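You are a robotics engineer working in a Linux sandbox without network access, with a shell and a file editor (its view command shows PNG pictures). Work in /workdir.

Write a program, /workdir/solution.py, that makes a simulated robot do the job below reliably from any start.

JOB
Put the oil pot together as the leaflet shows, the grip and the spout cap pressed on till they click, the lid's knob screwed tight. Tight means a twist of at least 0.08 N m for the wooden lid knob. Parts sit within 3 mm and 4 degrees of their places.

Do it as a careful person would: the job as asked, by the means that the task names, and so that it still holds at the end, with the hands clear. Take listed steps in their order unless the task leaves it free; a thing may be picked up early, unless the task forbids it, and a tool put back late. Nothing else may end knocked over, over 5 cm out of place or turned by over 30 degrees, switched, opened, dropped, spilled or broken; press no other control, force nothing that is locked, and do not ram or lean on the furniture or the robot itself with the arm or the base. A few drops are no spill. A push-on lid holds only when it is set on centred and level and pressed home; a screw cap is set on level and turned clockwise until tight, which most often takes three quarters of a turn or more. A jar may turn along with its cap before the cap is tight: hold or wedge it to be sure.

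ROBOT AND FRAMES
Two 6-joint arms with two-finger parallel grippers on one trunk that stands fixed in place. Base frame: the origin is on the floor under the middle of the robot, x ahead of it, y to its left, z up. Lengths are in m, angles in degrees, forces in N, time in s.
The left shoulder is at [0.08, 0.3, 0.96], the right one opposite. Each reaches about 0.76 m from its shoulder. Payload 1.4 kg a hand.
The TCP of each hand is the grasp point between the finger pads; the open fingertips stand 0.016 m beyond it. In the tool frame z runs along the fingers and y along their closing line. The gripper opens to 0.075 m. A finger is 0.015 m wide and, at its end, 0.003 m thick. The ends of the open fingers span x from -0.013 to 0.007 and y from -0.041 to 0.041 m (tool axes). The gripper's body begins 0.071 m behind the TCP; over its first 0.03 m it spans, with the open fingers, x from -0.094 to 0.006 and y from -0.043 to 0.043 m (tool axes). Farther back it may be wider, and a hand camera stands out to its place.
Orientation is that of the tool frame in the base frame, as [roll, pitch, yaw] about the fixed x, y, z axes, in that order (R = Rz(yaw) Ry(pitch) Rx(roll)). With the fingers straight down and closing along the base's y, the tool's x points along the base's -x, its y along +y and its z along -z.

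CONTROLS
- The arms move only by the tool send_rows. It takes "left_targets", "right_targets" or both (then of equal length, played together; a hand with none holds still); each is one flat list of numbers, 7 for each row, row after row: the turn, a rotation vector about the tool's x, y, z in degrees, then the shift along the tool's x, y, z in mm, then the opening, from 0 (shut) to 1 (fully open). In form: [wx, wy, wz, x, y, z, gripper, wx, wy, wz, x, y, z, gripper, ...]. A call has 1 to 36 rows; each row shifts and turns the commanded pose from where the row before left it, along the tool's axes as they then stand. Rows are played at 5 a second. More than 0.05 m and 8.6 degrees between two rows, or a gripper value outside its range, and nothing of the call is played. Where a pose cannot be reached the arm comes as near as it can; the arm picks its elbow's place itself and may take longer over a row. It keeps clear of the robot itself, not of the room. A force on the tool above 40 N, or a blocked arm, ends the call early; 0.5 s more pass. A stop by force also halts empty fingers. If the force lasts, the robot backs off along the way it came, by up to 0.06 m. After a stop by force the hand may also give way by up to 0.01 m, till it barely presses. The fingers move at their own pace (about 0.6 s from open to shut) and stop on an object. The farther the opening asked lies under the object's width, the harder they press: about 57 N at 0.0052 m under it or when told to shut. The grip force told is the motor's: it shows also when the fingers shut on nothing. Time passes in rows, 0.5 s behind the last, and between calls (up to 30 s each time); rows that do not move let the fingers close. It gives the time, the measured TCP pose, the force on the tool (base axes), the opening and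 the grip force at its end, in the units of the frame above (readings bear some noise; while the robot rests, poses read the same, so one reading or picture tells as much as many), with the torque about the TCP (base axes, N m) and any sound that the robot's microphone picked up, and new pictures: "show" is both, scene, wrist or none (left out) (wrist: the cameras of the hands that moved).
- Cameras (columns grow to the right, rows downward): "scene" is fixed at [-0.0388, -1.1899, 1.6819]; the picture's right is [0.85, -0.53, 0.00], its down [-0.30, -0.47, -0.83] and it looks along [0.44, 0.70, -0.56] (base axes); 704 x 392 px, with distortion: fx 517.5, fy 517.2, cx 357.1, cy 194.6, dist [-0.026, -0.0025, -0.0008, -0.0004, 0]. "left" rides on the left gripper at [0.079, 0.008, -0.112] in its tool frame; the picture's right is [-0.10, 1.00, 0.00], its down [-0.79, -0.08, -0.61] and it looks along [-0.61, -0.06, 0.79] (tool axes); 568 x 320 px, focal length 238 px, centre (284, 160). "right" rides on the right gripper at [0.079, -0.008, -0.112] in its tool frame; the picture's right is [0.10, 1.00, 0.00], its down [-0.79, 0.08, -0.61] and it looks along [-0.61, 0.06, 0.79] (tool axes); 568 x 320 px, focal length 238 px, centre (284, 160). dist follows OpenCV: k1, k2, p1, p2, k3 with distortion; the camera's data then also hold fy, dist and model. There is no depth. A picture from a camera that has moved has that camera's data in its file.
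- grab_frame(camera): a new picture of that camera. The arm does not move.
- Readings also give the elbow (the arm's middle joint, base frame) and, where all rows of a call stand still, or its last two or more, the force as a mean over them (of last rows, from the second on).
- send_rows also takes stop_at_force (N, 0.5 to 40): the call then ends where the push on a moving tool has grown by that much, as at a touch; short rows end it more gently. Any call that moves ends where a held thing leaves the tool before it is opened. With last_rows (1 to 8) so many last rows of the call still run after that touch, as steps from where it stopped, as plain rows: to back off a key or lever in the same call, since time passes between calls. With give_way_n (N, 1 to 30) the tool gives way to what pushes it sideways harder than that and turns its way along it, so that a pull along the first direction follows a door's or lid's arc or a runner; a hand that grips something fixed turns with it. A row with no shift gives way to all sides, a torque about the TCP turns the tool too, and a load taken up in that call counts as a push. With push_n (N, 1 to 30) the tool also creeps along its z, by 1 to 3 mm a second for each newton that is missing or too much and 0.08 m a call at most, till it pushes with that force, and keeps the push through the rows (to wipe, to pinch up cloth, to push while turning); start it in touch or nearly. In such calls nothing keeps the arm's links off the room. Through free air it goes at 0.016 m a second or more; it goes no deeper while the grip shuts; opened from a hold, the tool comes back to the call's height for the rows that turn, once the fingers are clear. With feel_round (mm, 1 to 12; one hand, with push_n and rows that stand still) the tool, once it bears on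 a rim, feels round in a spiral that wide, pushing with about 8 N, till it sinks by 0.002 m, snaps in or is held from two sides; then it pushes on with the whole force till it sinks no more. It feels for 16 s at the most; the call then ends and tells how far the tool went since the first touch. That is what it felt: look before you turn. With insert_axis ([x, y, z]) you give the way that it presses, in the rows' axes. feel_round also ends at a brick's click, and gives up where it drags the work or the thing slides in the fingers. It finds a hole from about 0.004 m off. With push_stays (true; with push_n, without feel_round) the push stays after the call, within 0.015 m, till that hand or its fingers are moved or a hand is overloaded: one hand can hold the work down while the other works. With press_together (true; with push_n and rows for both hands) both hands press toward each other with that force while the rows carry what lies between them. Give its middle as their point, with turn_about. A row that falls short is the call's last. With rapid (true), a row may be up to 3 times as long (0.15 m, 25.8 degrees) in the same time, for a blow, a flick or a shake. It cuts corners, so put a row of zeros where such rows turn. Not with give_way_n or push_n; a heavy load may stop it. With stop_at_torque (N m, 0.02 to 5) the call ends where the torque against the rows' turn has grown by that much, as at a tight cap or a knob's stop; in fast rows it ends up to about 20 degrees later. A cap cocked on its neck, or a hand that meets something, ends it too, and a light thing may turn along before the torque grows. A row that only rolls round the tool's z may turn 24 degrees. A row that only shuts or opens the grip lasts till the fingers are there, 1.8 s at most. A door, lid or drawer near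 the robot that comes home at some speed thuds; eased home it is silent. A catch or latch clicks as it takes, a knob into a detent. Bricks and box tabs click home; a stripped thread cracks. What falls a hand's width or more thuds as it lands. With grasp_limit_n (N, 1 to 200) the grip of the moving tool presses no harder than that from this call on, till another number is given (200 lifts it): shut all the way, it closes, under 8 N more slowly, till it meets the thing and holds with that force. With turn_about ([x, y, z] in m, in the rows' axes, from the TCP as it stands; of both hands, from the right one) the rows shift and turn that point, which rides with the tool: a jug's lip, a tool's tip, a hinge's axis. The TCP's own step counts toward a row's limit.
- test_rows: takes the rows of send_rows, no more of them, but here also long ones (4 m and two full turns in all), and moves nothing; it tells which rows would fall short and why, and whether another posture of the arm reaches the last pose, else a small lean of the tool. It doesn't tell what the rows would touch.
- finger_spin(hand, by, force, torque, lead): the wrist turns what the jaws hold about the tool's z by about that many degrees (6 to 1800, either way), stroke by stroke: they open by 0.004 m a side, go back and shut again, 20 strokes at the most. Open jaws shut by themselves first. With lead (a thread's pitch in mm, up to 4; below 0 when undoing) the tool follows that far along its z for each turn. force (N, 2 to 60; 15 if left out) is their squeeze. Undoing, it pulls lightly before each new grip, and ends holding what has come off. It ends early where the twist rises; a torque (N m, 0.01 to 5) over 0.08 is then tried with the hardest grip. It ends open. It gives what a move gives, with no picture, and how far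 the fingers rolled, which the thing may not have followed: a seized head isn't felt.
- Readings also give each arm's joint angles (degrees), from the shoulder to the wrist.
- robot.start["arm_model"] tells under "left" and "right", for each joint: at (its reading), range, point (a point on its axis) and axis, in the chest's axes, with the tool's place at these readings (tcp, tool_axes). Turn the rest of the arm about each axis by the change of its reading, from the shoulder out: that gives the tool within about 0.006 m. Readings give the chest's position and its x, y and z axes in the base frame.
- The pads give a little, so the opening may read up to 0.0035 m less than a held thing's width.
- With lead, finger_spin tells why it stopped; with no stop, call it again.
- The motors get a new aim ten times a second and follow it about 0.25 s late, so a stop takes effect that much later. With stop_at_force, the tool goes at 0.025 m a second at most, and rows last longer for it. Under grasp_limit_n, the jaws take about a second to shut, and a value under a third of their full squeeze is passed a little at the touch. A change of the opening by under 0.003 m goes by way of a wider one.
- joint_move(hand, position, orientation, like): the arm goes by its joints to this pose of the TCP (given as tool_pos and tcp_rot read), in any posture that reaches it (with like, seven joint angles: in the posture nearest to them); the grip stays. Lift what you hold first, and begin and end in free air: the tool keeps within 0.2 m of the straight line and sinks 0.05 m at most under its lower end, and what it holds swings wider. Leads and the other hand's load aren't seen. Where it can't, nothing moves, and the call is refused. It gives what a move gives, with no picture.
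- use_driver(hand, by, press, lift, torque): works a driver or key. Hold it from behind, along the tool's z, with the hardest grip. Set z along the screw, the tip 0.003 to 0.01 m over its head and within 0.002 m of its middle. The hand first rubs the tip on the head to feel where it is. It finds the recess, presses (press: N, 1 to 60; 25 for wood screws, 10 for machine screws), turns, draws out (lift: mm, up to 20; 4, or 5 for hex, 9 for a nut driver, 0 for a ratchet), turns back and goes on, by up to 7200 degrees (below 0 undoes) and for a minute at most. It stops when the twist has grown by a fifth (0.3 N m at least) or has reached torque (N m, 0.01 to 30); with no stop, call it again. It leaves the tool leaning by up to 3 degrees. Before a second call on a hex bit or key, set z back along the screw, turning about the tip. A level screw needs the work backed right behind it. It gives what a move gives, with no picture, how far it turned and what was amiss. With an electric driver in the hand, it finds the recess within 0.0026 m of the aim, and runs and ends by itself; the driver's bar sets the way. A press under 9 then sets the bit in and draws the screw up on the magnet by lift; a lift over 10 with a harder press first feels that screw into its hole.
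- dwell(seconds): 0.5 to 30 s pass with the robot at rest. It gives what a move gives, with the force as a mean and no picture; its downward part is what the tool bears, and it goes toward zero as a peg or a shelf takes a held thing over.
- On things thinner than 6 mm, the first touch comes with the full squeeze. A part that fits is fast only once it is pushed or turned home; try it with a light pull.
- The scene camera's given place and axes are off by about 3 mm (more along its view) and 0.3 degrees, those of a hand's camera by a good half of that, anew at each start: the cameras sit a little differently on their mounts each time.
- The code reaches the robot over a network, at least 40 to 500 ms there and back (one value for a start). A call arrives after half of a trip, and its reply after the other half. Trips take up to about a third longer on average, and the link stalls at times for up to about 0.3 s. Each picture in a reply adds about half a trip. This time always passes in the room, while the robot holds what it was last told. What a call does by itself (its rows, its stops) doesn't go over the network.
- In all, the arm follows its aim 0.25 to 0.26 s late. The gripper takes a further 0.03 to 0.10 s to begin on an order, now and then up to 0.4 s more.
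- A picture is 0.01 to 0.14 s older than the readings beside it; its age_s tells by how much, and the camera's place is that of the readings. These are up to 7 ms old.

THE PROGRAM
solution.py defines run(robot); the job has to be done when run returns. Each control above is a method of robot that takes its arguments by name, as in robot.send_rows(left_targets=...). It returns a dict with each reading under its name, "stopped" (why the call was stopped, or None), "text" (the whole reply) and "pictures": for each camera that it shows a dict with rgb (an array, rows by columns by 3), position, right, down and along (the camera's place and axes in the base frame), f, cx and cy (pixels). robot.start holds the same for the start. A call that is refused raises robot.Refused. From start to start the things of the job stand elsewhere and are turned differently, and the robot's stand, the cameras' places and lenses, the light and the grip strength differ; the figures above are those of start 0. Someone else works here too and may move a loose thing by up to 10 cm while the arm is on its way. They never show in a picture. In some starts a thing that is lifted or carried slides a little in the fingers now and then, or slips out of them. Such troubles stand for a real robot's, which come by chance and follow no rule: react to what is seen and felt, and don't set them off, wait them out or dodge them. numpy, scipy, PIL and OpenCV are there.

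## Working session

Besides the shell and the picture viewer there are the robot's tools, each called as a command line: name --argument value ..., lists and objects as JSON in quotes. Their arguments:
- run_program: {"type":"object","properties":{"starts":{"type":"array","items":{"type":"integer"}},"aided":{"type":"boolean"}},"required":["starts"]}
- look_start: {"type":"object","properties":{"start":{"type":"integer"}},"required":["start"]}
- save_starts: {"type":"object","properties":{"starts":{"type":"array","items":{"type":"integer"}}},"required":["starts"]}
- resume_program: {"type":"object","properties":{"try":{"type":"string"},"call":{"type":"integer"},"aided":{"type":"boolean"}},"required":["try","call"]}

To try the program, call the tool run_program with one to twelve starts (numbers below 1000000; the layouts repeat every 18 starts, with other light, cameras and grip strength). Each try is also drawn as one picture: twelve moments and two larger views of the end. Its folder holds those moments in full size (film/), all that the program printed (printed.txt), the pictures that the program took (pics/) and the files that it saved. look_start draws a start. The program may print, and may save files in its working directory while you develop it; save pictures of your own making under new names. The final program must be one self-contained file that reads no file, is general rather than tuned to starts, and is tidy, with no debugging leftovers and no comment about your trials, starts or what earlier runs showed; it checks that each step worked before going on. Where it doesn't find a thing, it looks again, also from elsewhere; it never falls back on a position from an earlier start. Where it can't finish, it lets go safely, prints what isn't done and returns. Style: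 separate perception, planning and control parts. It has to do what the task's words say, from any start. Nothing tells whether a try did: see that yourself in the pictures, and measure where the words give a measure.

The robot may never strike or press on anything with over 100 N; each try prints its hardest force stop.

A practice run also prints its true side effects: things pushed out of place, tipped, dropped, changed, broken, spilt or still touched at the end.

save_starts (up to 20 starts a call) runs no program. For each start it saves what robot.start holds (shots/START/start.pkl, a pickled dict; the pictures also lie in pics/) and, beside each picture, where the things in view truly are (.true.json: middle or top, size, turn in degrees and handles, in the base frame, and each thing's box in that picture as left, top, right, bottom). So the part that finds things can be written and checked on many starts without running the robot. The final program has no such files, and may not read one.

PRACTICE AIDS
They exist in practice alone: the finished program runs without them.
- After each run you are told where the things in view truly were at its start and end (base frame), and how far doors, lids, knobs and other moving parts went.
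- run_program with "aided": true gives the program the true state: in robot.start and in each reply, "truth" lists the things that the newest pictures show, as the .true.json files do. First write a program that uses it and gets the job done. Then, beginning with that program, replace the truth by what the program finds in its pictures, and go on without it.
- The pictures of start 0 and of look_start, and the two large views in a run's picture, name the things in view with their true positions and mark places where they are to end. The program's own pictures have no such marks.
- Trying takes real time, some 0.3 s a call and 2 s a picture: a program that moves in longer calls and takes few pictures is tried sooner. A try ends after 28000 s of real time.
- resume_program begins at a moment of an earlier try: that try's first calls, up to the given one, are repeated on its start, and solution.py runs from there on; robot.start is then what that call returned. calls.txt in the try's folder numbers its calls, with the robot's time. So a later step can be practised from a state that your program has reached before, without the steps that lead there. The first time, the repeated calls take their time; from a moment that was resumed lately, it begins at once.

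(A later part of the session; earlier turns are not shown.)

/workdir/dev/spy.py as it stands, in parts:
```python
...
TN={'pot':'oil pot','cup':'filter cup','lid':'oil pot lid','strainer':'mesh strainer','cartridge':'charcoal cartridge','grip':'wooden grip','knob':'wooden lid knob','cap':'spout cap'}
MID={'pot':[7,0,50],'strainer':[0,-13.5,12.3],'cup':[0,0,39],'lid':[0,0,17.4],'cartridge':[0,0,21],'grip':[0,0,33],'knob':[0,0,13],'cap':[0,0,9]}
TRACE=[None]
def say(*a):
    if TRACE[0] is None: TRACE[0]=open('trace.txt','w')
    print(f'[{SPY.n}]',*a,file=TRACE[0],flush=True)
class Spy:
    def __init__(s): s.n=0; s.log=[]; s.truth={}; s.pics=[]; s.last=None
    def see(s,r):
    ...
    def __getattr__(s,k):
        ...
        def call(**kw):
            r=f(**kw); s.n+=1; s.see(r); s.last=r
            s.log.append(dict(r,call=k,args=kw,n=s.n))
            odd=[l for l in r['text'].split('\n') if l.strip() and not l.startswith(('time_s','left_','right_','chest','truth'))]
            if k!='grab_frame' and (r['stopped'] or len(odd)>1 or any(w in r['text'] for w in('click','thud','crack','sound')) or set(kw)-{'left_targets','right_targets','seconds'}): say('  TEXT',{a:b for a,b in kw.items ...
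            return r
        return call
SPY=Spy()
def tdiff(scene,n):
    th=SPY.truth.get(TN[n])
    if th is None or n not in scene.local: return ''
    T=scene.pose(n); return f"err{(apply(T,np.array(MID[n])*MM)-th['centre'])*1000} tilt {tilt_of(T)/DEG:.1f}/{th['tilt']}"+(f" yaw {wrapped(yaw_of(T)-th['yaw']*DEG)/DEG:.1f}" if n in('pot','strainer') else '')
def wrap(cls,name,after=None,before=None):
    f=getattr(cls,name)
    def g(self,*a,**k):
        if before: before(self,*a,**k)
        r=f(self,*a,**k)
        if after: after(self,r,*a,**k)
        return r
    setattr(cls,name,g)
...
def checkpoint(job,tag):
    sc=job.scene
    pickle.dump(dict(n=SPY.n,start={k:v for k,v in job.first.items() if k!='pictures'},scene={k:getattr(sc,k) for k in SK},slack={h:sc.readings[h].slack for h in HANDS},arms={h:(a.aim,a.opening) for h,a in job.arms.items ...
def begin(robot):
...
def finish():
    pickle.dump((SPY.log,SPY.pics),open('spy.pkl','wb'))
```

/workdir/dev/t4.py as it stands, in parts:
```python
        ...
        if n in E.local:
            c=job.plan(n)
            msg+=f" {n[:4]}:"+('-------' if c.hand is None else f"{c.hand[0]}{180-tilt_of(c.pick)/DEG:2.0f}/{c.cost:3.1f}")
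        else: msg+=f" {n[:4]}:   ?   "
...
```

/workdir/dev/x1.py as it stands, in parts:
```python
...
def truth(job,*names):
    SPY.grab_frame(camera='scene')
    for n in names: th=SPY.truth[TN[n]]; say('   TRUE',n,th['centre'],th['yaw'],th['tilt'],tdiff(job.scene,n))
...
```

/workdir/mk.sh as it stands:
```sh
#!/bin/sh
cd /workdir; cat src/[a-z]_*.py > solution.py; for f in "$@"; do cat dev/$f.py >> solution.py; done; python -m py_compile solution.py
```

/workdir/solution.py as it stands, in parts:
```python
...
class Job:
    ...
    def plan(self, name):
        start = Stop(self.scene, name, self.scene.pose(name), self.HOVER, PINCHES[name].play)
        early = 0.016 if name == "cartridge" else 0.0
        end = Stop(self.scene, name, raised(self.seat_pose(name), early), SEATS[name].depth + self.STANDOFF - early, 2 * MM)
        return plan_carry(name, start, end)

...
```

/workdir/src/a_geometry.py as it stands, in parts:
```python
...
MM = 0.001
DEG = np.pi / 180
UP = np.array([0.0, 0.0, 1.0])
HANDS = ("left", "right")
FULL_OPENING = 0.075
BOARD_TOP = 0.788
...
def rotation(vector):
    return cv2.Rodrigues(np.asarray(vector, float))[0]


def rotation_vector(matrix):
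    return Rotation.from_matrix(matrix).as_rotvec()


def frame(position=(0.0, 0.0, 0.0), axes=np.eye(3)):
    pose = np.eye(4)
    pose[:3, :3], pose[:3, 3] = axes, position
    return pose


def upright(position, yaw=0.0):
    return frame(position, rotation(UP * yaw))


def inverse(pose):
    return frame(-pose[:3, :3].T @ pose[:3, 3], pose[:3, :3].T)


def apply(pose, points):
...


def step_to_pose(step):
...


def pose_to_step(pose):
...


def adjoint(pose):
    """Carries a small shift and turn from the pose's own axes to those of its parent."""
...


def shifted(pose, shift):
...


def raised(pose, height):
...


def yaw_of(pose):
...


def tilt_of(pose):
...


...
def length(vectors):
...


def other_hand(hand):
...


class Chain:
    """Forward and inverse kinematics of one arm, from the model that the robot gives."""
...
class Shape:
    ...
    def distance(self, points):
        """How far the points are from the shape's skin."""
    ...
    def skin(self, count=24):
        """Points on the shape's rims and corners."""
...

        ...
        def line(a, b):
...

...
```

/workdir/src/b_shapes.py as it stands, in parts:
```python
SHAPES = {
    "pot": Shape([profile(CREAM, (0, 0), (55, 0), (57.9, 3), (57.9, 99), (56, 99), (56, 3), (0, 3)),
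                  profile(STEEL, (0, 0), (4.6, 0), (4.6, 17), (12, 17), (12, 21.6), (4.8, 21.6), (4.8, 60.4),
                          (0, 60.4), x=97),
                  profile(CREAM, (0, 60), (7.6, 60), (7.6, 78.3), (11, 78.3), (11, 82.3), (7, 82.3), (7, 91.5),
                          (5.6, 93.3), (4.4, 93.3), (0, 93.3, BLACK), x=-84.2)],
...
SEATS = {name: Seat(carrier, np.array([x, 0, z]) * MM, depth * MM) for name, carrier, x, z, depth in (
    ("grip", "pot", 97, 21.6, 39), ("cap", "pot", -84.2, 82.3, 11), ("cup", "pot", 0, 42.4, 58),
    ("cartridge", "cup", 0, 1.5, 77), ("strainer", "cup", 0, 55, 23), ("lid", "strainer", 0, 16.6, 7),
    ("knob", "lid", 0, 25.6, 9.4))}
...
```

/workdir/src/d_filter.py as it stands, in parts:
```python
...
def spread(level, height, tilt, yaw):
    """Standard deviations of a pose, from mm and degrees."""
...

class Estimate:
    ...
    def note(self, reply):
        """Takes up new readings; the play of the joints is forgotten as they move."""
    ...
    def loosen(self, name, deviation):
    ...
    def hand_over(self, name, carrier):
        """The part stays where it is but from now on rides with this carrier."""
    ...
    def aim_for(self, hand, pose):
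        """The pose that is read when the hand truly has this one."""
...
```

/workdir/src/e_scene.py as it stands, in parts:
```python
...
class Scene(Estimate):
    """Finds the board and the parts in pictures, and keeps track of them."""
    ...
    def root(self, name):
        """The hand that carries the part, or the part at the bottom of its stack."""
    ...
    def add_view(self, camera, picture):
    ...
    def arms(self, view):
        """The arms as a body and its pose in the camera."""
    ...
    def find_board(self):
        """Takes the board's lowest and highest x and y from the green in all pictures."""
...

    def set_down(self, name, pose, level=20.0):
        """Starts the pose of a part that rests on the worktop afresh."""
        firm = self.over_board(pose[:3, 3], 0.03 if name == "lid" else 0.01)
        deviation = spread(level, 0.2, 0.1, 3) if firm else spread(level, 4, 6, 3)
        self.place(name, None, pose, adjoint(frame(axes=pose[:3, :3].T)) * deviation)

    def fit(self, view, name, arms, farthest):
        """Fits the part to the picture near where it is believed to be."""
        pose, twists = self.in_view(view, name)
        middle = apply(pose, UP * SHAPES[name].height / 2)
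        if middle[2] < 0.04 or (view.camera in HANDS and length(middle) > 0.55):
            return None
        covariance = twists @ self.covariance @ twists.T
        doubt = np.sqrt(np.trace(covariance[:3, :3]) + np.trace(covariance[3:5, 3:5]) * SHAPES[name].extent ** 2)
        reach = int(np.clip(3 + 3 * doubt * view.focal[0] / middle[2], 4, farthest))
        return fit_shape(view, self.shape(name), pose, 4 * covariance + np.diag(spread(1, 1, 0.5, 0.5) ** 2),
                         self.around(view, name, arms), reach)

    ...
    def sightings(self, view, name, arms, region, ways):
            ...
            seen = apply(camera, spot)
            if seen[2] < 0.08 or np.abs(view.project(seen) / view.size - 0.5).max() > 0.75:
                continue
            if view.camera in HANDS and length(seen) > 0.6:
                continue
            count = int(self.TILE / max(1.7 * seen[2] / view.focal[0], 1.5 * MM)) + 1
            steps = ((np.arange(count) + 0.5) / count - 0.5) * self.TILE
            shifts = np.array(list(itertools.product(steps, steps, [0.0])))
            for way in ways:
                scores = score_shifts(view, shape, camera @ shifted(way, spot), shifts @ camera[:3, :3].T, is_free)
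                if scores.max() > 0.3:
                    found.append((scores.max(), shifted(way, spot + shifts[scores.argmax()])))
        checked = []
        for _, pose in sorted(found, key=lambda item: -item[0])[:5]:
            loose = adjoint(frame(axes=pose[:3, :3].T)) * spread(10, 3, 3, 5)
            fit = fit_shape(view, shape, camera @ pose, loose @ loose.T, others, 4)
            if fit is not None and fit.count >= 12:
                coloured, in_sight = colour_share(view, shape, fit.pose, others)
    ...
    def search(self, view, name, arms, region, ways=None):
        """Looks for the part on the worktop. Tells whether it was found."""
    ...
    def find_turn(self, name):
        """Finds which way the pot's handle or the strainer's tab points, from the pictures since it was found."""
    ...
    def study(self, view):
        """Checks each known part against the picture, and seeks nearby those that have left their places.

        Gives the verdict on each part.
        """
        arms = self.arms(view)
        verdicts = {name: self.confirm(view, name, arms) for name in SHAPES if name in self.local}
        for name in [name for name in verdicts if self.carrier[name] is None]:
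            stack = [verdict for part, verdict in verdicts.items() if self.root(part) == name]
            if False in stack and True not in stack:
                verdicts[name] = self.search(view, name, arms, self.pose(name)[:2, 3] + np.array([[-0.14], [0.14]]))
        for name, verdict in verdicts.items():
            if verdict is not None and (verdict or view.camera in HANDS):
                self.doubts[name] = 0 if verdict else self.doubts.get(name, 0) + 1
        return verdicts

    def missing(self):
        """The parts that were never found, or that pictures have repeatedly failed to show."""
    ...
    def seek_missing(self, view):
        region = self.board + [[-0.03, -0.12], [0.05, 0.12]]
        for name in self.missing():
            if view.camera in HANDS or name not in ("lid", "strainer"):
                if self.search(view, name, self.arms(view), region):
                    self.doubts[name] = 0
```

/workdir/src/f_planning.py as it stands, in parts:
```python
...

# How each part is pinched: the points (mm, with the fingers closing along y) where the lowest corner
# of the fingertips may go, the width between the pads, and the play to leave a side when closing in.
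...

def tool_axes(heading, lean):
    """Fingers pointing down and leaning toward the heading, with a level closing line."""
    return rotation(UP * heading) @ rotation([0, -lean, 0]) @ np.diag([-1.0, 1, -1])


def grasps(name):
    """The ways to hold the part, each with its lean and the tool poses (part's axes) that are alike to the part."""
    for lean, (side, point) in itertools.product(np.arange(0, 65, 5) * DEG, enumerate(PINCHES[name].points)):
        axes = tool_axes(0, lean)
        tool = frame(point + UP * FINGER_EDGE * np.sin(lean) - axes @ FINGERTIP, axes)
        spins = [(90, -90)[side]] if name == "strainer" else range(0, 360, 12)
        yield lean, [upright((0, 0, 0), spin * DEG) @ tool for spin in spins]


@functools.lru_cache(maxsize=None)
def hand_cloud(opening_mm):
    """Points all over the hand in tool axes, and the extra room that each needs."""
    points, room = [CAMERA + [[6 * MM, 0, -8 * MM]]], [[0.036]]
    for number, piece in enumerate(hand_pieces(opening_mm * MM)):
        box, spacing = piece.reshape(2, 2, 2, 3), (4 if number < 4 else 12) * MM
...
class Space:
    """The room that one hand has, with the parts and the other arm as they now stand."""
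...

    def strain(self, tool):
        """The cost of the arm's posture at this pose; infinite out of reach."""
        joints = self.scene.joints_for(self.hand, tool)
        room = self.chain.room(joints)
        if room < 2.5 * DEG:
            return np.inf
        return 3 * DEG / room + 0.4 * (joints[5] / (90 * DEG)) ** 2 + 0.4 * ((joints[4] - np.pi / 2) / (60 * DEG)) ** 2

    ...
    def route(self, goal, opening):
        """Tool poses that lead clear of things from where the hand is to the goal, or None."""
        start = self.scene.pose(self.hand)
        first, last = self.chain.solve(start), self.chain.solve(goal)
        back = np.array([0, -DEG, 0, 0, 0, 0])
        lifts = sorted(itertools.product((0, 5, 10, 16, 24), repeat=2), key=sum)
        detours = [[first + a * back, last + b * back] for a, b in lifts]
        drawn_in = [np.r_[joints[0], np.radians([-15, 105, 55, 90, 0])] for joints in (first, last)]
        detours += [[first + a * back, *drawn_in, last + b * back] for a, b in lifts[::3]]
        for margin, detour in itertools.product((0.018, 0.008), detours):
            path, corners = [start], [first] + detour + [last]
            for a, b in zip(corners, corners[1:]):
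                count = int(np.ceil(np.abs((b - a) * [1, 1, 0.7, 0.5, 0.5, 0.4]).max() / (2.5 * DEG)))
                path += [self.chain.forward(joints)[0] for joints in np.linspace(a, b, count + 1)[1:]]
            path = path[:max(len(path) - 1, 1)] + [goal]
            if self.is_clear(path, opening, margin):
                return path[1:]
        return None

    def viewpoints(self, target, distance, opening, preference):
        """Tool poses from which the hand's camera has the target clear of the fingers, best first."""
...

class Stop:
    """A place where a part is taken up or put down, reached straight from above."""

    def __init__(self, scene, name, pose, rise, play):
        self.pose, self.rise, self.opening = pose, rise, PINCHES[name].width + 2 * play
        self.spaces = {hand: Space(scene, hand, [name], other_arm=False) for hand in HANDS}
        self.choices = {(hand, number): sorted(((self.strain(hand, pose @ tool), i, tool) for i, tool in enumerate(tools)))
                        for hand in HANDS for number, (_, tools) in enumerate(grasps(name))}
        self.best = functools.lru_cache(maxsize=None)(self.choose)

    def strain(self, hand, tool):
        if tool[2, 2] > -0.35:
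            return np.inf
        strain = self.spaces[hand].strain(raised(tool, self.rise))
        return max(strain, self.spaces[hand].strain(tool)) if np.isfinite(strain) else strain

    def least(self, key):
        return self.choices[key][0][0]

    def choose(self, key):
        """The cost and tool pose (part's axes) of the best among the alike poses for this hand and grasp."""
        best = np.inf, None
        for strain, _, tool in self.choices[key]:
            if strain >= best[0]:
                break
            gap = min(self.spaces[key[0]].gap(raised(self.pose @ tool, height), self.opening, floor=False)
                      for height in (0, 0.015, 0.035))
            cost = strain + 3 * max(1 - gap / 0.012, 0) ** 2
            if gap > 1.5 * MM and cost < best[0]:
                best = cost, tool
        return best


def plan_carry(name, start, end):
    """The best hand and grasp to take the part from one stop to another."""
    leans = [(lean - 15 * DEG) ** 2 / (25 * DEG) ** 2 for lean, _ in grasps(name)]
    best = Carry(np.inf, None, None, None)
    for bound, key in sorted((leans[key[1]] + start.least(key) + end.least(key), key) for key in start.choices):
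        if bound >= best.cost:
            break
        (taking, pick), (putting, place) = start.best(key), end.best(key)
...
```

```bash
cd /workdir && python - <<'EOF'
import re
def sub(path, old, new, count=1):
    s=open(path).read(); assert old in s, (path, old); open(path,'w').write(s.replace(old,new,count))
p='src/f_planning.py'
s=open(p).read()
s=s[:s.index('class Stop:')]+'''class Stop:
    """A pose in which a part is taken up or put down, reached straight from above."""

    def __init__(self, scene, name, pose, rise, play, holds=None):
        self.pose, self.rise, self.opening = pose, rise, PINCHES[name].width + 2 * play
        self.margin = (1 if holds else 4) * DEG
        self.spaces = {hand: Space(scene, hand, [name], other_arm=False) for hand in HANDS}
        holds = holds or {(hand, number): tools for hand in HANDS for number, (_, tools) in enumerate(grasps(name))}
        self.choices = {key: sorted((self.strain(key[0], pose @ tool), i, tool) for i, tool in enumerate(tools))
                        for key, tools in holds.items()}
        self.best = functools.lru_cache(maxsize=None)(self.choose)

    def strain(self, hand, tool):
        if tool[2, 2] > -0.35 or abs(tool[2, 1]) > 0.3:
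            return np.inf
        strain = self.spaces[hand].strain(raised(tool, self.rise), self.margin)
        return max(strain, self.spaces[hand].strain(tool, self.margin)) if np.isfinite(strain) else strain

    def least(self, key):
        return self.choices[key][0][0]

    def choose(self, key):
        """The cost and tool pose (part's axes) of the best among the alike poses for this hand and grasp."""
        best = np.inf, None
        for strain, _, tool in self.choices[key]:
            if strain >= best[0]:
                break
            gap = min(self.spaces[key[0]].gap(raised(self.pose @ tool, height), self.opening, floor=False)
                      for height in (0, 0.015, 0.035))
            cost = strain + 3 * max(1 - gap / 0.012, 0) ** 2
            if gap > 0.4 * MM * self.margin / DEG and cost < best[0]:
                best = cost, tool
        return best


def carry_bounds(name, start, end):
    """For each hand and grasp the least that a carry can cost, and the share of its lean in that; lowest first."""
    leans = [(lean - PINCHES[name].lean) ** 2 / (25 * DEG) ** 2 for lean, _ in grasps(name)]
    return sorted((leans[key[1]] + start.least(key) + end.least(key), leans[key[1]], key) for key in start.choices)


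def plan_carry(name, start, end):
    """The best hand and grasp to take the part from one stop to another."""
    best = Carry(np.inf, None, None)
    for bound, leaning, key in carry_bounds(name, start, end):
        if bound >= best.cost:
            break
        taking, pick = start.best(key)
        if leaning + taking + end.best(key)[0] < best.cost:
            best = Carry(leaning + taking + end.best(key)[0], key[0], pick)
    return best


def free_places(scene, name):
    """Stops on the board where the part can stand clear of the others."""
    shape, margin = SHAPES[name], min(SHAPES[name].radius + 0.02, 0.06)
    others = [(SHAPES[part], inverse(scene.pose(part))) for part in scene.local if part != name]
    for x, y, yaw in itertools.product(scene.board[0, 0] + margin + np.array([0, 0.06]),
                                       np.arange(scene.board[0, 1] + margin, scene.board[1, 1] - margin, 0.06),
                                       np.arange(0, 360, 30 if name == "strainer" else 360) * DEG):
        pose = upright((x, y, BOARD_TOP), yaw)
        if all(other.distance(apply(to_other @ pose, shape.skin())).min() > 0.03 for other, to_other in others):
            yield Stop(scene, name, pose, LIFT, PINCHES[name].play)


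def plan_relay(scene, name, start, end):
    """A carry to a place on the board from which, gripped anew, the part can go on to the end; and that place."""
    places = sorted(((carry_bounds(name, start, place)[0][0] + carry_bounds(name, place, end)[0][0], place)
                     for place in free_places(scene, name)), key=lambda item: item[0])
    best = np.inf, Carry(np.inf, None, None), None
    for bound, place in places[:25]:
        if bound >= best[0]:
            break
        first = plan_carry(name, start, place)
        cost = first.cost + plan_carry(name, place, end).cost + length((place.pose - start.pose)[:3, 3])
        if cost < best[0]:
            best = cost, first, place.pose
    return best[1:]


def seat_pose(scene, name):
    return frame(apply(scene.pose(SEATS[name].carrier), SEATS[name].foot), scene.pose("pot")[:3, :3])


def seat_stop(scene, name, holds=None):
    """The part's place on the pot. The fingers that hold the cartridge may not fit all the way down."""
    pose, short = seat_pose(scene, name), 0.02 if name == "cartridge" else 0.0
    rise = max(SEATS[name].depth + 0.014, CRUISE - pose[2, 3])
    return Stop(scene, name, raised(pose, short), rise - short, RELEASE, holds)


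def taking_stop(scene, name):
    pose = scene.pose(name)
    rise = max(LIFT, CRUISE - apply(pose, PINCHES[name].points[0])[2])
    return Stop(scene, name, pose, SEATS[name].depth + 0.014 if scene.carrier[name] else rise, PINCHES[name].play)


def holding(scene, name):
    """The hold that a hand now has on the part, in the form that stops take."""
    spins = [0] if name == "strainer" else range(0, 360, 6)
    return {(scene.carrier[name], 0): [upright((0, 0, 0), spin * DEG) @ inverse(scene.local[name]) for spin in spins]}


def plan_step(scene, name):
    """How to take the part, and where to set it down first if it cannot go straight to its seat (else None)."""
    start, end = taking_stop(scene, name), seat_stop(scene, name)
    carry = plan_carry(name, start, end)
    return (carry, None) if carry.hand else plan_relay(scene, name, start, end)


'''
a=s.index('# How each part is pinched'); b=s.index('def tool_axes')
s=s[:a]+'''CRUISE = BOARD_TOP + 0.115  # over all that stands on the board
LIFT = 0.05
RELEASE = 2 * MM

# How each part is pinched: the points (mm, with the fingers closing along y) where the lowest corner of the
# fingertips may go, the width between the pads, the play to leave a side when closing in, and the best lean.
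Pinch = namedtuple("Pinch", "points width play lean")
PINCHES = {name: Pinch(np.array(points) * MM, width * MM, play * MM, lean * DEG) for name, points, width, play, lean in (
    ("grip", [(0, 0, 36)], 27.8, 8, 15), ("cap", [(0, 0, 3)], 21.8, 8, 15),
    ("cup", [(0, 51, 62), (0, -51, 62)], 1.5, 8, 15), ("cartridge", [(4, 0, 30)], 55.8, 8, 20),
    ("strainer", [(-71, 0, 11), (70, 0, 11)], 22.4, 8, 15), ("lid", [(0, 0, 17)], 23.4, 8, 15),
    ("knob", [(0, 0, 7)], 33.8, 8, 35))}

Carry = namedtuple("Carry", "cost hand pick")  # pick: the tool's pose in the part's axes


'''+s[b:]
s=s.replace('''def grasps(name):
    """The ways to hold the part, each with its lean and the tool poses (part's axes) that are alike to the part."""
    for lean''','''@functools.lru_cache(maxsize=None)
def grasps(name):
    """The ways to hold the part, each with its lean and the tool poses (part's axes) that are alike to the part."""
    ways = []
    for lean''').replace('''        yield lean, [upright((0, 0, 0), spin * DEG) @ tool for spin in spins]
''','''        ways.append((lean, [upright((0, 0, 0), spin * DEG) @ tool for spin in spins]))
    return ways
''').replace('def strain(self, tool):','def strain(self, tool, margin=3 * DEG):').replace('if room < 2.5 * DEG:','if room < margin:')
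s=s.replace('''        start = self.scene.pose(self.hand)
        first,''','''        if np.isinf(self.strain(goal, 0.3 * DEG)):
            return None
        start = self.scene.pose(self.hand)
        first,''')
open(p,'w').write(s)
EOF
cat > src/g_arm.py <<'EOF'
# ======================================================================================
# Control: the arms
# ======================================================================================

class Setback(Exception):
    """A step went wrong in a way that a fresh attempt may mend."""


class Arm:
    """Moves one hand to true poses, allowing for the errors of its readings and its soft joints."""

    def __init__(self, robot, scene, hand):
        self.robot, self.scene, self.hand = robot, scene, hand
        self.aim = self.reading.pose
        self.opening = FULL_OPENING
        self.reply, self.sounds = None, ""

    @property
    def reading(self):
        return self.scene.readings[self.hand]

    @property
    def pose(self):
        return self.scene.pose(self.hand)

    @property
    def lag(self):
        """How far the hand is held off its aim; it presses the harder the farther that is."""
        return (self.reading.pose - self.aim)[:3, 3]

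    def play(self, aims, rest=0, stride=0.03, swing=8 * DEG, **options):
        """Sends the commanded pose through the aims. Tells whether all rows were played."""
        rows, reached = [], []
        for aim in aims:
            start = reached[-1] if reached else self.aim
            step = pose_to_step(inverse(start) @ aim)
            count = int(max(length(step[:3]) / stride, length(step[3:]) / swing)) + 1
            reached += [start @ step_to_pose(step * (k + 1) / count) for k in range(count)]
        reached += [reached[-1] if reached else self.aim] * rest
        for before, after in zip([self.aim] + reached, reached):
            step = pose_to_step(inverse(before) @ after)
            rows.append([*step[3:] / DEG, *step[:3] / MM, self.opening / FULL_OPENING])
        for first in range(0, len(rows), 36):
            targets = {self.hand + "_targets": np.ravel(rows[first:first + 36]).tolist()}
            self.reply = self.robot.send_rows(**targets, **options)
            self.scene.note(self.reply)
            self.sounds += "".join(line for line in self.reply["text"].splitlines() if line.startswith("heard"))
            self.aim = reached[:first + 36][-1]
            if self.reply["stopped"] or "out of reach" in self.reply["text"]:
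                self.aim = self.reading.pose
                return False
        return True

    def move(self, aims, **options):
        if not self.play(aims, **options):
            raise Setback(f"the {self.hand} hand was stopped ({self.reply['stopped'] or 'out of reach'})")

    def follow(self, path, rest=2, **options):
        self.move([self.scene.aim_for(self.hand, pose) for pose in path], rest=rest, **options)

    def picture(self):
        """A picture from the hand's camera, taken at rest."""
        for _ in range(4):
            before = self.reading.pose
            self.play([], rest=1, show="wrist")
            if length((self.reading.pose - before)[:3, 3]) < 1.2 * MM:
                break
        return self.reply["pictures"][self.hand]

    def travel(self, goal, opening=None):
        """Goes to the pose by a clear route, with the fingers set to the opening on the way."""
        opening = self.opening if opening is None else min(opening, FULL_OPENING)
        path = Space(self.scene, self.hand).route(goal, max(opening, self.reading.opening))
        if path is None:
            raise Setback(f"the {self.hand} hand has no clear way")
        self.opening = opening
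        self.follow(path, rest=3)
        if length(self.lag) > 0.012:
            self.aim = self.reading.pose
            self.follow([goal])

    def error(self, goal):
        """The shift and turn (base axes) that the hand lacks to the goal."""
        pose = self.pose
        return np.r_[(goal - pose)[:3, 3], rotation_vector(goal[:3, :3] @ pose[:3, :3].T)]

    def nudge(self, step, stride=0.008, **options):
        """Shifts and turns the aim so that the hand truly moves by this step (base axes)."""
        pose = self.pose
        goal = frame(pose[:3, 3] + step[:3], rotation(step[3:]) @ pose[:3, :3])
        change = inverse(self.scene.aim_for(self.hand, pose)) @ self.scene.aim_for(self.hand, goal)
        self.move([self.aim @ change], stride=stride, **options)

    def rise(self, height):
        self.nudge(np.r_[UP * height, 0, 0, 0], rest=1)

    def settle(self, goal, level=0.8 * MM, height=1.5 * MM, attempts=8):
        """Corrects the aim till the hand truly rests at the goal."""
        for _ in range(attempts):
            error = self.error(goal)
            if length(error[:2]) < level and abs(error[2]) < height and length(error[3:]) < 0.8 * DEG:
                return True
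            if length(self.lag) > 0.012:
                break
            self.nudge(error * min(0.8, 0.006 / length(error[:3])))
        return False

    def sink(self, goal, lag, beyond=0.005, sound=None):
        """Feels its way straight down through the goal till it lags so far, is so far beyond it or hears the sound.

        Gives the hand's height over the goal.
        """
        self.sounds = ""
        for _ in range(60):
            error = self.error(goal)
            left, bearing = beyond - error[2], self.lag[2] > 0.006
            if self.lag[2] > lag or left < 0.8 * MM or (sound and sound in self.sounds):
                break
            down = min(left, np.clip(-0.5 * error[2], (3 if bearing else 2) * MM, 6 * MM))
            self.nudge(np.r_[0.6 * error[:2], 0, 0.5 * error[3:]] * (0.4 if bearing else 1) - np.r_[UP * down, 0, 0, 0])
        return -self.error(goal)[2]

    def ease(self):
        """Stops pressing."""
        if self.lag[2] > 3 * MM:
            self.rise(self.lag[2] - 2 * MM)

    def set_fingers(self, opening, **options):
        self.opening = min(opening, FULL_OPENING)
        self.play([], rest=2, **options)


EOF
cat > src/h_job.py <<'EOF'
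# ======================================================================================
# Control: the job
# ======================================================================================

class Job:
    ATTEMPTS = 10
    TOUCH = 0.008  # lags of the hand
    PRESS = 0.045

    def __init__(self, robot):
        self.robot = robot
        self.scene = Scene({hand: Chain(robot.start, hand) for hand in HANDS})
        self.scene.note(robot.start)
        self.arms = {hand: Arm(robot, self.scene, hand) for hand in HANDS}
        self.done = []

    # Looking

    def picture(self, camera):
        picture = self.arms[camera].picture() if camera in HANDS else self.robot.grab_frame(camera=camera)["pictures"][camera]
        return self.scene.add_view(camera, picture)

    def look(self, camera):
        return self.scene.study(self.picture(camera))

    def rest_pose(self, hand):
        base = self.scene.chains[hand].base
        heading = np.sign(base[1]) * 20 * DEG
        return frame(base + rotation(UP * heading) @ [0.24, 0, 0.08], tool_axes(heading, 8 * DEG))

    def park(self, hand):
        if length(self.arms[hand].error(self.rest_pose(hand))[:3]) > 0.03:
            self.arms[hand].travel(self.rest_pose(hand))

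    def view_from(self, hand, target, distance, preference=lambda heading, lean: lean):
        """Brings the hand's camera to a view of the target. Tells whether there was one."""
        space = Space(self.scene, hand)
        for tool in itertools.islice(space.viewpoints(target, distance, FULL_OPENING, preference), 3):
            if space.route(tool, FULL_OPENING) is not None:
                self.arms[hand].travel(tool, FULL_OPENING)
                return True
        return False

    def survey(self):
        """Raises the hands, and finds the board and the parts."""
        scene = self.scene
        for hand, arm in self.arms.items():
            arm.follow([shifted(arm.pose, [-0.02, 0, max(0.95 - arm.pose[2, 3], 0)]), self.rest_pose(hand)])
        overview = self.picture("scene")
        scene.find_board()
        middle = 0.47 if scene.board is None else scene.board[:, 0].mean()
        for hand, arm in self.arms.items():
            base = scene.chains[hand].base
            reach = np.clip(middle - 0.14, 0.26, 0.36)
            for turn, more in ((-20, 0.0), (10, 0.0), (40, 0.03)):
                heading = -np.sign(base[1]) * turn * DEG
                arm.travel(frame(base + rotation(UP * heading) @ [reach + more, 0, 0.07], tool_axes(heading, 8 * DEG)))
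                self.picture(hand)
            self.park(hand)
        scene.find_board()
        if scene.board is None:
            raise Setback("the board is not in sight")
        for view in scene.views:
            scene.study(view)
            scene.seek_missing(view)
        scene.study(overview)
        scene.find_board()
        for name in list(scene.unturned):
            scene.found_at[name] = 0
            scene.find_turn(name)

    def locate(self, name):
        scene = self.scene
        if name in scene.unturned:
            scene.find_turn(name)
        if name in scene.missing() or name in scene.unturned:
            raise Setback(f"the {name} is not in sight")

    def check_unmoved(self, name, before):
        step = pose_to_step(inverse(before) @ self.scene.pose(name))
        if length(step * [1, 1, 1, 0.05, 0.05, 0.05]) > 0.012 or name in self.scene.unturned:
            raise Setback(f"the {name} has moved")

    # Taking

    def take(self, name, carry):
        scene, arm, stop = self.scene, self.arms[carry.hand], taking_stop(self.scene, name)
        self.park(other_hand(arm.hand))
        arm.travel(raised(stop.pose @ carry.pick, stop.rise), stop.opening)
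        clear = SHAPES[name].height - PINCHES[name].points[0, 2] + 0.012
        for height in (clear, 0.012):
            if not self.look(arm.hand).get(name):
                raise Setback(f"the {name} is not where it was")
            self.check_unmoved(name, stop.pose)
            tool = scene.pose(name) @ carry.pick
            arm.follow([raised(tool, height)], stride=0.012)
        arm.sink(tool, self.TOUCH, beyond=0.0)
        arm.ease()
        arm.settle(tool, 1.2 * MM, 2 * MM, 4)
        if length(arm.error(tool)[:3]) > 4 * MM:
            raise Setback(f"the fingers do not get round the {name}")
        arm.set_fingers(0.0, grasp_limit_n=40)
        if abs(arm.reading.opening - PINCHES[name].width) > 5 * MM:
            raise Setback(f"the fingers missed the {name}")
        scene.hand_over(name, arm.hand)
        scene.loosen(name, spread(1.5, 0.5, 1, 3))
        arm.rise(stop.rise)
        self.look(arm.hand)

    # Putting

    def approach(self, name, stop):
        """Carries the held part to over the stop. Gives the turn that it has there about its own axis."""
        arm = self.arms[self.scene.carrier[name]]
        tool = stop.best((arm.hand, 0))[1]
        if tool is None:
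            raise Setback(f"the {name} cannot be put down as it is held")
        arm.travel(raised(stop.pose @ tool, stop.rise))
        self.scene.slacken(name)
        return upright((0, 0, 0), yaw_of(tool @ self.scene.local[name]))

    def let_go(self, name, carrier, rise):
        arm = self.arms[self.scene.carrier[name]]
        arm.ease()
        self.scene.hand_over(name, carrier)
        arm.set_fingers(PINCHES[name].width + 2 * (RELEASE if name == "cartridge" else 0.005))
        arm.rise(rise)

    def put_down(self, name, pose):
        scene, arm = self.scene, self.arms[self.scene.carrier[name]]
        spin = self.approach(name, Stop(scene, name, pose, LIFT, RELEASE, holding(scene, name)))
        self.look(arm.hand)
        tool = pose @ spin @ inverse(scene.local[name])
        arm.follow([raised(tool, 0.012)], stride=0.012)
        arm.sink(tool, self.TOUCH)
        self.let_go(name, None, LIFT)
        scene.set_down(name, upright(np.r_[scene.pose(name)[:2, 3], BOARD_TOP], yaw_of(scene.pose(name))), 4)
        self.look(arm.hand)

    def watch(self, arm, target):
        """Sets the other hand's camera to see the target from the side. Gives the cameras that watch it."""
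        own = np.arctan2(-arm.pose[1, 0], -arm.pose[0, 0])
        found = self.view_from(other_hand(arm.hand), target, 0.24,
                               lambda heading, lean: 2 * np.cos(heading - own) ** 2 + 2 * abs(lean - 35 * DEG))
        return [arm.hand, other_hand(arm.hand)][:1 + found]

    def line_up(self, name):
        """Holds the part just over its seat. Gives the tool's pose with the part home, and the cameras that watch."""
        scene, arm, seat = self.scene, self.arms[self.scene.carrier[name]], SEATS[name]
        self.park(other_hand(arm.hand))
        pot = scene.pose("pot")
        spin = self.approach(name, seat_stop(scene, name, holding(scene, name)))
        scene.loosen("pot", spread(1, 0, 0, 0.5))
        self.look(arm.hand)
        self.check_unmoved("pot", pot)
        cameras = self.watch(arm, raised(seat_pose(scene, name), seat.depth)[:3, 3])
        for camera in cameras[1:]:
            self.look(camera)
        self.check_unmoved("pot", pot)
        tool = seat_pose(scene, name) @ spin @ inverse(scene.local[name])
        if length(arm.error(raised(tool, seat.depth + 0.008))[:3]) > 0.012:
            arm.follow([raised(tool, seat.depth + 0.010)], stride=0.012)
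        arm.settle(raised(tool, seat.depth + 0.006), 0.8 * MM, 2.5 * MM)
        return tool, cameras

    def put_on(self, name):
        scene, arm, seat = self.scene, self.arms[self.scene.carrier[name]], SEATS[name]
        tool, cameras = self.line_up(name)
        if name in ("grip", "cap"):
            arm.sink(tool, self.PRESS, sound="snap")
            if "snap" not in arm.sounds:
                raise Setback(f"the {name} did not click")
        elif name == "cartridge":
            space, opening = Space(scene, arm.hand, [name]), PINCHES[name].width + 2 * RELEASE
            short = max((height for height in np.arange(22) * MM if space.gap(raised(tool, height), opening) < 2 * MM), default=0)
            if arm.sink(raised(tool, short), self.TOUCH, beyond=0.0) + short > 0.026:
                raise Setback(f"the {name} does not go in")
        elif arm.sink(tool, self.TOUCH) > 3 * MM:
            raise Setback(f"the {name} does not go in")
        self.let_go(name, seat.carrier, max(seat.depth + arm.error(tool)[2], 0.03))
        scene.place(name, seat.carrier, frame(seat.foot), spread(1.5, 2, 1.5, 2))
        scene.loosen("pot", spread(2, 0, 0, 1.5))
        for camera in cameras:
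            self.look(camera)


EOF
python - <<'EOF'
def sub(path, old, new, count=1):
    s=open(path).read(); assert old in s, (path, old); open(path,'w').write(s.replace(old,new,count))
sub('/workdir/src/e_scene.py','''    def fit(self, view, name, arms, farthest):''','''    def slacken(self, name, scale=1.0):
        """Allows for the held part having slid between the pads."""
        in_tool = np.r_[np.array([1.5, 0.3, 1.5]) * MM, np.array([0.4, 2.5, 0.4]) * DEG]
        self.loosen(name, adjoint(inverse(self.local[name])) * in_tool * scale)

    def fit(self, view, name, arms, farthest):''')
sub('/workdir/src/e_scene.py','''                verdicts[name] = self.search(view, name, arms, self.pose(name)[:2, 3] + np.array([[-0.14], [0.14]]))''','''                nearby = self.pose(name)[:2, 3] + np.array([[-0.14], [0.14]])
                verdicts[name] = self.search(view, name, arms, np.clip(nearby, *self.worktop(name)))''')
sub('/workdir/src/e_scene.py','''        region = self.board + [[-0.03, -0.12], [0.05, 0.12]]
''','')
sub('/workdir/src/e_scene.py','''self.arms(view), region):''','''self.arms(view), self.worktop(name)):''')
sub('/workdir/src/e_scene.py','''    def set_down(self''','''    def worktop(self, name):
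        """The lowest and highest x and y at which the part may rest."""
        return self.board + [[-0.03, -0.12], [0.03 - SHAPES[name].radius, 0.12]]

    def set_down(self''')
sub('/workdir/src/e_scene.py','''            for way in ways:
''','''            shifts = shifts[((spot + shifts)[:, :2] < region[1] + self.TILE / count).all(1)]
            for way in ways:
''')
sub('/workdir/dev/t4.py','c=job.plan(n)','c,mid=plan_step(E,n)')
sub('/workdir/dev/t4.py','''/{c.cost:3.1f}")''','''/{c.cost:3.1f}")+('' if mid is None else f"via({mid[0,3]:.2f},{mid[1,3]:.2f},{yaw_of(E.pose(n))/DEG:.0f}>{yaw_of(mid)/DEG:.0f})")''')
EOF
export OMP_NUM_THREADS=1; python dev/t4.py
```

```text
 0 pot 0.52 -0.18  104 r 0.48 grip:r20/0.3 cap:r20/1.4 cup:r25/1.4 cart:r25/0.4 stra:r10/0.6via(0.42,-0.37,-90>180) lid:r40/1.3 knob:r35/0.2 2.8
 1 pot 0.50  0.01  -91 r 0.52 grip:r20/0.3 cap:l35/2.1 cup:l25/1.3 cart:r30/0.7 stra:r20/0.4 lid:l25/0.3 knob:r35/0.2 3.4
 2 pot 0.43  0.00  -19 r 0.47 grip:l15/0.2via(0.34,0.11,-121>0) cap:l15/1.4 cup:l20/1.2 cart:r20/0.3 stra:r20/0.3 lid:l20/0.2 knob:r30/0.3 4.6
 3 pot 0.51 -0.01   71 r 0.54 grip:l25/0.4 cap:r20/1.5 cup:l30/1.5 cart:r30/0.8 stra:r45/3.9 lid:l30/0.6 knob:l35/0.2 2.3
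 4 pot 0.47 -0.13  178 r 0.44 grip:r20/0.3 cap:r25/1.5 cup:r25/1.3 cart:r20/0.2 stra:r10/0.8via(0.42,-0.28,-90>0) lid:l40/1.2 knob:r35/0.1 3.4
 5 pot 0.45 -0.05  -89 r 0.46 grip:r20/0.2 cap:l20/1.5 cup:l25/1.3 cart:r20/0.3 stra:r30/1.8via(0.37,-0.21,-178>-150) lid:l25/0.4 knob:r35/0.2 4.2
 6 pot 0.54 -0.04  178 r 0.55 grip:l25/0.3 cap:r40/2.6 cup:l35/1.9 cart:r30/0.8 stra:r15/0.3via(0.47,-0.27,-92>-120) lid:l35/0.9 knob:r35/0.2 2.7
 7 pot 0.50  0.05  -90 r 0.51 grip:r20/0.3 cap:l40/2.4 cup:l25/1.3 cart:r35/1.3 stra:r25/0.5 lid:l20/0.3 knob:r35/0.2 2.0
 8 pot 0.50 -0.14  -90 r 0.47 grip:r20/0.2 cap:r20/1.4 cup:r30/1.5 cart:r20/0.3 stra:r20/0.2 lid:l45/1.7 knob:r35/0.1 1.9
 9 pot 0.40  0.05  -90 r 0.42 grip:r20/0.3 cap:l15/1.4 cup:l20/1.1 cart:r20/0.3 stra:r20/0.6 lid:l15/0.2 knob:   ?    2.9
10 no truth
11 pot 0.55  0.00  -90 r 0.57 grip:r25/0.4 cap:l25/1.5 cup:l35/1.8 cart:r35/1.4 stra:r25/0.5 lid:l35/0.8 knob:r40/0.2 1.6
12 pot 0.50 -0.10  -90 r 0.48 grip:r30/0.7 cap:l30/1.8 cup:r35/1.8 cart:r20/0.3 stra:r15/0.9via(0.42,-0.38,19>180) lid:l40/1.2 knob:r35/0.2 3.5
13 no truth
14 pot 0.50  0.01  -90 r 0.53 grip:r35/0.9 cap:r35/2.4 cup:l25/1.3 cart:r30/0.7 stra:r20/1.1 lid:l25/0.4 knob:l40/0.2 2.1
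15 pot 0.49 -0.05  -89 r 0.50 grip:r40/1.2 cap:l20/1.6 cup:l30/1.5 cart:r20/0.3 stra:r 5/2.5 lid:l30/0.6 knob:r35/0.2 2.7
16 pot 0.54  0.04  -85 r 0.55 grip:l45/2.3 cap:l20/1.4 cup:l30/1.5 cart:r40/2.3 stra:r25/0.6 lid:l30/0.5 knob:r40/0.3 2.1
17 pot 0.43 -0.10   -3 r 0.42 grip:r20/0.3 cap:l25/1.6 cup:l30/1.5 cart:r25/0.4 stra:r10/1.9 lid:l30/0.5 knob:r35/0.2 2.9
```

```bash
cd /workdir && python - <<'EOF'
def sub(path, old, new, count=1):
    s=open(path).read(); assert old in s, (path, old); open(path,'w').write(s.replace(old,new,count))
p='dev/spy.py'
s=open(p).read()
a=s.index("            odd=["); b=s.index("            return r\n        return call")
s=s[:a]+'''            odd=[l for l in r['text'].split('\\n') if l.strip() and not l.startswith(('time_s','left_','right_','chest','truth','left joints allow','right joints allow'))]
            if k!='grab_frame' and 'show' not in kw and (r['stopped'] or odd): say('  TEXT',{a:b for a,b in kw.items() if 'targets' not in a},r['stopped'],' | '.join(odd)[:700])
            if r.get('time_s'): s.t=r['time_s']
'''+s[b:]
s=s.replace("s.last=None","s.last=None; s.t=0").replace("print(f'[{SPY.n}]'","print(f'[{SPY.n} {SPY.t:.0f}s {time.time()-T0:.0f}r]'").replace("TRACE=[None]","TRACE=[None]; T0=time.time()")
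s=s.replace("SK=(",'''SINK=[]
wrap(Arm,'nudge',lambda self,r,*a,**k:SINK and SINK.append('%.1f,%.1f,%.1f L%.0f F%.0f'%(*(-self.error(SINK[0])[:3]*1000),self.lag[2]*1000,self.reading.force[2])))
def _a(self,r,*a,**k): say('  sink',round(r*1000,1),' | '.join(SINK[1:])); SINK.clear()
def _b(self,goal,*a,**k): SINK[:]=[goal]
wrap(Arm,'sink',_a,_b)
def tr(job,*names):
    for n in names: th=SPY.truth.get(TN[n]); th and say('   TRUE',n,th['centre'],th['yaw'],th['tilt'],tdiff(job.scene,n),{k:v for k,v in th.items() if k not in('name','centre','size','yaw','tilt','foot_top_z','box')} or '')
wrap(Job,'take',lambda self,r,name,carry:say('took',name,carry.hand,'lean',round(180-tilt_of(carry.pick)/DEG),'inhand',pose_to_step(self.scene.local[name]@carry.pick)/U,tdiff(self.scene,name)))
wrap(Job,'line_up',lambda self,r,name:say('lined',name,tdiff(self.scene,name),'pot',tdiff(self.scene,'pot'),r[1]))
wrap(Job,'put_on',lambda self,r,name:(say('put',name,pose_to_step(frame(-SEATS[name].foot)@self.scene.local[name])/U),tr(self,name,'pot')))
SK=(''')
open(p,'w').write(s)
EOF
cat > dev/x2.py <<'EOF'
def run(robot):
    job=begin(robot); sc=job.scene
    try:
        if not job.resumed: job.survey()
        for n in SHAPES: say(n,tdiff(sc,n))
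        for name in SEATS:
            if sc.root(name)=='pot': continue
            checkpoint(job,name)
            for k in range(4):
                try:
                    job.locate('pot')
                    if sc.carrier[name] not in HANDS:
                        job.locate(name)
                        carry,mid=plan_step(sc,name)
                        job.take(name,carry)
                        if mid is not None: job.put_down(name,mid); tr(job,name); continue
                    checkpoint(job,name+'_held')
                    if name=='knob':
                        job.extra=job.line_up(name); checkpoint(job,'knob_over')
                    else: job.put_on(name)
                    break
                except Setback as e:
                    say('SETBACK',e)
                    if 'moved' not in str(e): raise
    except Exception: traceback.print_exc(); say(traceback.format_exc())
    finish()
EOF
./mk.sh spy x2
```

```text
(no output)
```

run_program --starts '[1,4,11]' --aided true

```text
start 1: the program ran to its end; ended at 534 s after 270 calls; force stops 0; side effects: op knob is still touched; picture: runs/009_start1/film.png
truly, at the start (base frame, m): oil pot middle [0.496, 0.007, 0.838], turned -91.0 degrees; filter cup middle [0.508, 0.208, 0.827], turned -91.0 degrees; charcoal cartridge middle [0.411, -0.347, 0.809], turned -106.0 degrees; mesh strainer middle [0.49, -0.191, 0.8], turned -91.0 degrees; oil pot lid middle [0.408, 0.4, 0.805], turned -101.0 degrees; wooden lid knob middle [0.378, -0.249, 0.801], turned 36.0 degrees; wooden grip middle [0.362, 0.077, 0.821], turned 93.0 degrees; spout cap middle [0.393, 0.019, 0.797], turned -51.0 degrees; chilli middle [0.645, -0.3, 0.813], turned -96.0 degrees; chilli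 middle [0.685, -0.3, 0.812], turned -82.0 degrees; green prep board middle [0.466, 0.014, 0.784], turned -91.0 degrees; garlic bulb middle [0.75, -0.25, 0.828], turned -90.0 degrees; wooden board middle [0.75, -0.295, 0.791], turned 0.0 degrees; oil pot leaflet middle [0.715, -0.005, 0.9], turned -90.0 degrees; dry goods cupboard door middle [0.369, -0.246, 0.448], turned to 0.0 degrees (shut 0.0, open 108.0); ginger root middle [0.84, -0.295, 0.816], turned -70.0 degrees
truly, at the end (base frame, m): oil pot middle [0.491, 0.01, 0.838], turned -88.0 degrees; filter cup middle [0.491, 0.017, 0.871], turned -112.0 degrees; mesh strainer middle [0.477, 0.016, 0.9], turned -88.0 degrees; oil pot lid middle [0.492, 0.016, 0.924], turned -148.0 degrees; wooden lid knob middle [0.492, 0.016, 0.96], turned 63.0 degrees; wooden grip middle [0.494, -0.08, 0.843], turned 65.0 degrees; spout cap middle [0.489, 0.101, 0.879], turned -74.0 degrees; green prep board middle [0.466, 0.014, 0.784], turned -91.0 degrees; oil pot leaflet middle [0.715, -0.005, 0.9], turned -90.0 degrees; white bowl with a dark rim middle [0.68, 0.25, 0.81], turned -90.0 degrees; top drawer middle [0.571, 0.182, 0.672], slid to 0.0 (shut 0.0, open 0.475); chilli middle [0.645, -0.3, 0.813], turned -96.0 degrees; garlic bulb middle [0.75, -0.25, 0.828], turned -90.0 degrees; chilli middle [0.685, -0.3, 0.812], turned -82.0 degrees; wooden board middle [0.75, -0.295, 0.791], turned 0.0 degrees
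truly, parts that move: dry goods cupboard door turns from 0 (shut) to 108 (open) degrees: 0 at the start, 0 to 0 on the way, 0 at the end; right knob of the stove turns from 0 (shut) to 160 (open) degrees: 0 at the start, 0 to 0 on the way, 0 at the end; top drawer slides from 0 (shut) to 475 (open) mm: 0 at the start, 0 to 0 on the way, 0 at the end; second drawer slides from 0 (shut) to 475 (open) mm: 0 at the start, 0 to 0 on the way, 0 at the end; third drawer slides from 0 (shut) to 475 (open) mm: 0 at the start, 0 to 0 on the way, 0 at the end; right pan cupboard door turns from 0 (shut) to 108 (open) degrees: 0 at the start, 0 to 0 on the way, 0 at the end

start 4: the program ran to its end; ended at 318 s after 202 calls; force stops 0; side effects: none; picture: runs/009_start4/film.png
truly, at the start (base frame, m): oil pot middle [0.462, -0.133, 0.838], turned 178.0 degrees; filter cup middle [0.504, 0.034, 0.827], turned -70.0 degrees; charcoal cartridge middle [0.505, -0.393, 0.809], turned -114.0 degrees; mesh strainer middle [0.497, -0.269, 0.8], turned -90.0 degrees; oil pot lid middle [0.453, 0.342, 0.805], turned -108.0 degrees; wooden lid knob middle [0.47, -0.458, 0.801], turned 145.0 degrees; wooden grip middle [0.368, 0.081, 0.821], turned 137.0 degrees; spout cap middle [0.396, 0.009, 0.797], turned -163.0 degrees; green prep board middle [0.47, -0.064, 0.784], turned -90.0 degrees; white bowl with a dark rim middle [0.68, 0.2, 0.81], turned -90.0 degrees
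truly, at the end (base frame, m): oil pot middle [0.461, -0.136, 0.838], turned -179.0 degrees; filter cup middle [0.469, -0.135, 0.871], turned -67.0 degrees; charcoal cartridge middle [0.469, -0.135, 0.857], turned -83.0 degrees; mesh strainer middle [0.478, -0.274, 0.8], turned -88.0 degrees; oil pot lid middle [0.453, 0.342, 0.805], turned -108.0 degrees; wooden lid knob middle [0.47, -0.458, 0.801], turned 145.0 degrees; wooden grip middle [0.371, -0.137, 0.843], turned 108.0 degrees; spout cap middle [0.552, -0.134, 0.879], turned -166.0 degrees; green prep board middle [0.47, -0.064, 0.784], turned -90.0 degrees; chilli middle [0.645, -0.35, 0.813], turned -96.0 degrees; chilli middle [0.685, -0.35, 0.812], turned -82.0 degrees; garlic bulb middle [0.75, -0.3, 0.828], turned -90.0 degrees; wooden board middle [0.75, -0.345, 0.791], turned 0.0 degrees; oil pot leaflet middle [0.715, -0.055, 0.9], turned -90.0 degrees; right knob of the stove middle [0.625, 0.55, 0.832], turned to 0.0 degrees (shut 0.0, open 160.0); ginger root middle [0.84, -0.345, 0.816], turned -70.0 degrees
truly, parts that move: right knob of the stove turns from 0 (shut) to 160 (open) degrees: 0 at the start, 0 to 0 on the way, 0 at the end; top drawer slides from 0 (shut) to 475 (open) mm: 0 at the start, 0 to 0 on the way, 0 at the end; second drawer slides from 0 (shut) to 475 (open) mm: 0 at the start, 0 to 0 on the way, 0 at the end; dry goods cupboard door turns from 0 (shut) to 108 (open) degrees: 0 at the start, 0 to 0 on the way, 0 at the end
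Traceback (most recent call last):
  File "solution.py", line 1676, in run
    job.take(name,carry)
    ~~~~~~~~^^^^^^^^^^^^
  File "solution.py", line 1617, in g
    r=f(self,*a,**k)
  File "solution.py", line 1504, in take
    arm.rise(stop.rise)
    ~~~~~~~~^^^^^^^^^^^
  File "solution.py", line 1360, in rise
    self.nudge(np.r_[UP * height, 0, 0, 0], rest=1)
    ~~~~~~~~~~^^^^^^^^^^^^^^^^^^^^^^^^^^^^^^^^^^^^^
  File "solution.py", line 1617, in g
    r=f(self,*a,**k)
  File "solution.py", line 1357, in nudge
    self.move([self.aim @ change], stride=stride, **options)
    ~~~~~~~~~^^^^^^^^^^^^^^^^^^^^^^^^^^^^^^^^^^^^^^^^^^^^^^^
  File "solution.py", line 1321, in move
    raise Setback(f"the {self.hand} hand was stopped ({self.reply['stopped'] or 'out of reach'})")
<run_path>.Setback: the right hand was stopped (stopped in row 13 (right hand): the held thing left the tool; the commanded pose is now the measured one)

start 11: the program ran to its end; ended at 377 s after 238 calls; force stops 0; side effects: none; picture: runs/009_start11/film.png
truly, at the start (base frame, m): oil pot middle [0.55, -0.007, 0.838], turned -90.0 degrees; filter cup middle [0.559, 0.195, 0.827], turned -90.0 degrees; charcoal cartridge middle [0.429, -0.212, 0.809], turned 175.0 degrees; mesh strainer middle [0.549, -0.205, 0.8], turned -90.0 degrees; oil pot lid middle [0.465, 0.392, 0.805], turned -68.0 degrees; wooden lid knob middle [0.568, -0.422, 0.795], turned 153.0 degrees; wooden grip middle [0.436, 0.057, 0.821], turned 72.0 degrees; spout cap middle [0.396, -0.002, 0.789], turned -60.0 degrees; chilli middle [0.695, -0.3, 0.813], turned -96.0 degrees; green prep board middle [0.52, 0.0, 0.784], turned -90.0 degrees; chilli middle [0.735, -0.3, 0.812], turned -82.0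 degrees; garlic bulb middle [0.8, -0.25, 0.828], turned -90.0 degrees; wooden board middle [0.8, -0.295, 0.791], turned 0.0 degrees; dry goods cupboard door middle [0.419, -0.246, 0.448], turned to 0.0 degrees (shut 0.0, open 108.0)
truly, at the end (base frame, m): oil pot middle [0.548, -0.004, 0.838], turned -87.0 degrees; filter cup middle [0.547, 0.002, 0.871], turned -111.0 degrees; mesh strainer middle [0.535, 0.001, 0.9], turned -88.0 degrees; oil pot lid middle [0.465, 0.392, 0.805], turned -68.0 degrees; wooden lid knob middle [0.568, -0.422, 0.795], turned 153.0 degrees; wooden grip middle [0.553, -0.094, 0.843], turned 45.0 degrees; spout cap middle [0.543, 0.087, 0.879], turned -50.0 degrees; right knob of the stove middle [0.675, 0.6, 0.832], turned to 0.0 degrees (shut 0.0, open 160.0); white bowl with a dark rim middle [0.73, 0.25, 0.81], turned -90.0 degrees; top drawer middle [0.621, 0.182, 0.672], slid to 0.0 (shut 0.0, open 0.475); saucepan middle [0.802, 0.476, 0.967], turned -125.0 degrees; green prep board middle [0.52, 0.0, 0.784], turned -90.0 degrees; right brass burner cap middle [0.85, 0.544, 0.9], turned -90.0 degrees; right pan support middle [0.85, 0.544, 0.898], turned -90.0 degrees; saucepan lid middle [0.85, 0.544, 1.033], turned -125.0 degrees; second drawer middle [0.621, 0.182, 0.553], slid to 0.0 (shut 0.0, open 0.475)
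truly, parts that move: dry goods cupboard door turns from 0 (shut) to 108 (open) degrees: 0 at the start, 0 to 0 on the way, 0 at the end; right knob of the stove turns from 0 (shut) to 160 (open) degrees: 0 at the start, 0 to 0 on the way, 0 at the end; top drawer slides from 0 (shut) to 475 (open) mm: 0 at the start, 0 to 0 on the way, 0 at the end; second drawer slides from 0 (shut) to 475 (open) mm: 0 at the start, 0 to 0 on the way, 0 at the end
Traceback (most recent call last):
  File "solution.py", line 1676, in run
    job.take(name,carry)
    ~~~~~~~~^^^^^^^^^^^^
  File "solution.py", line 1617, in g
    r=f(self,*a,**k)
  File "solution.py", line 1490, in take
    raise Setback(f"the {name} is not where it was")
<run_path>.Setback: the lid is not where it was
```

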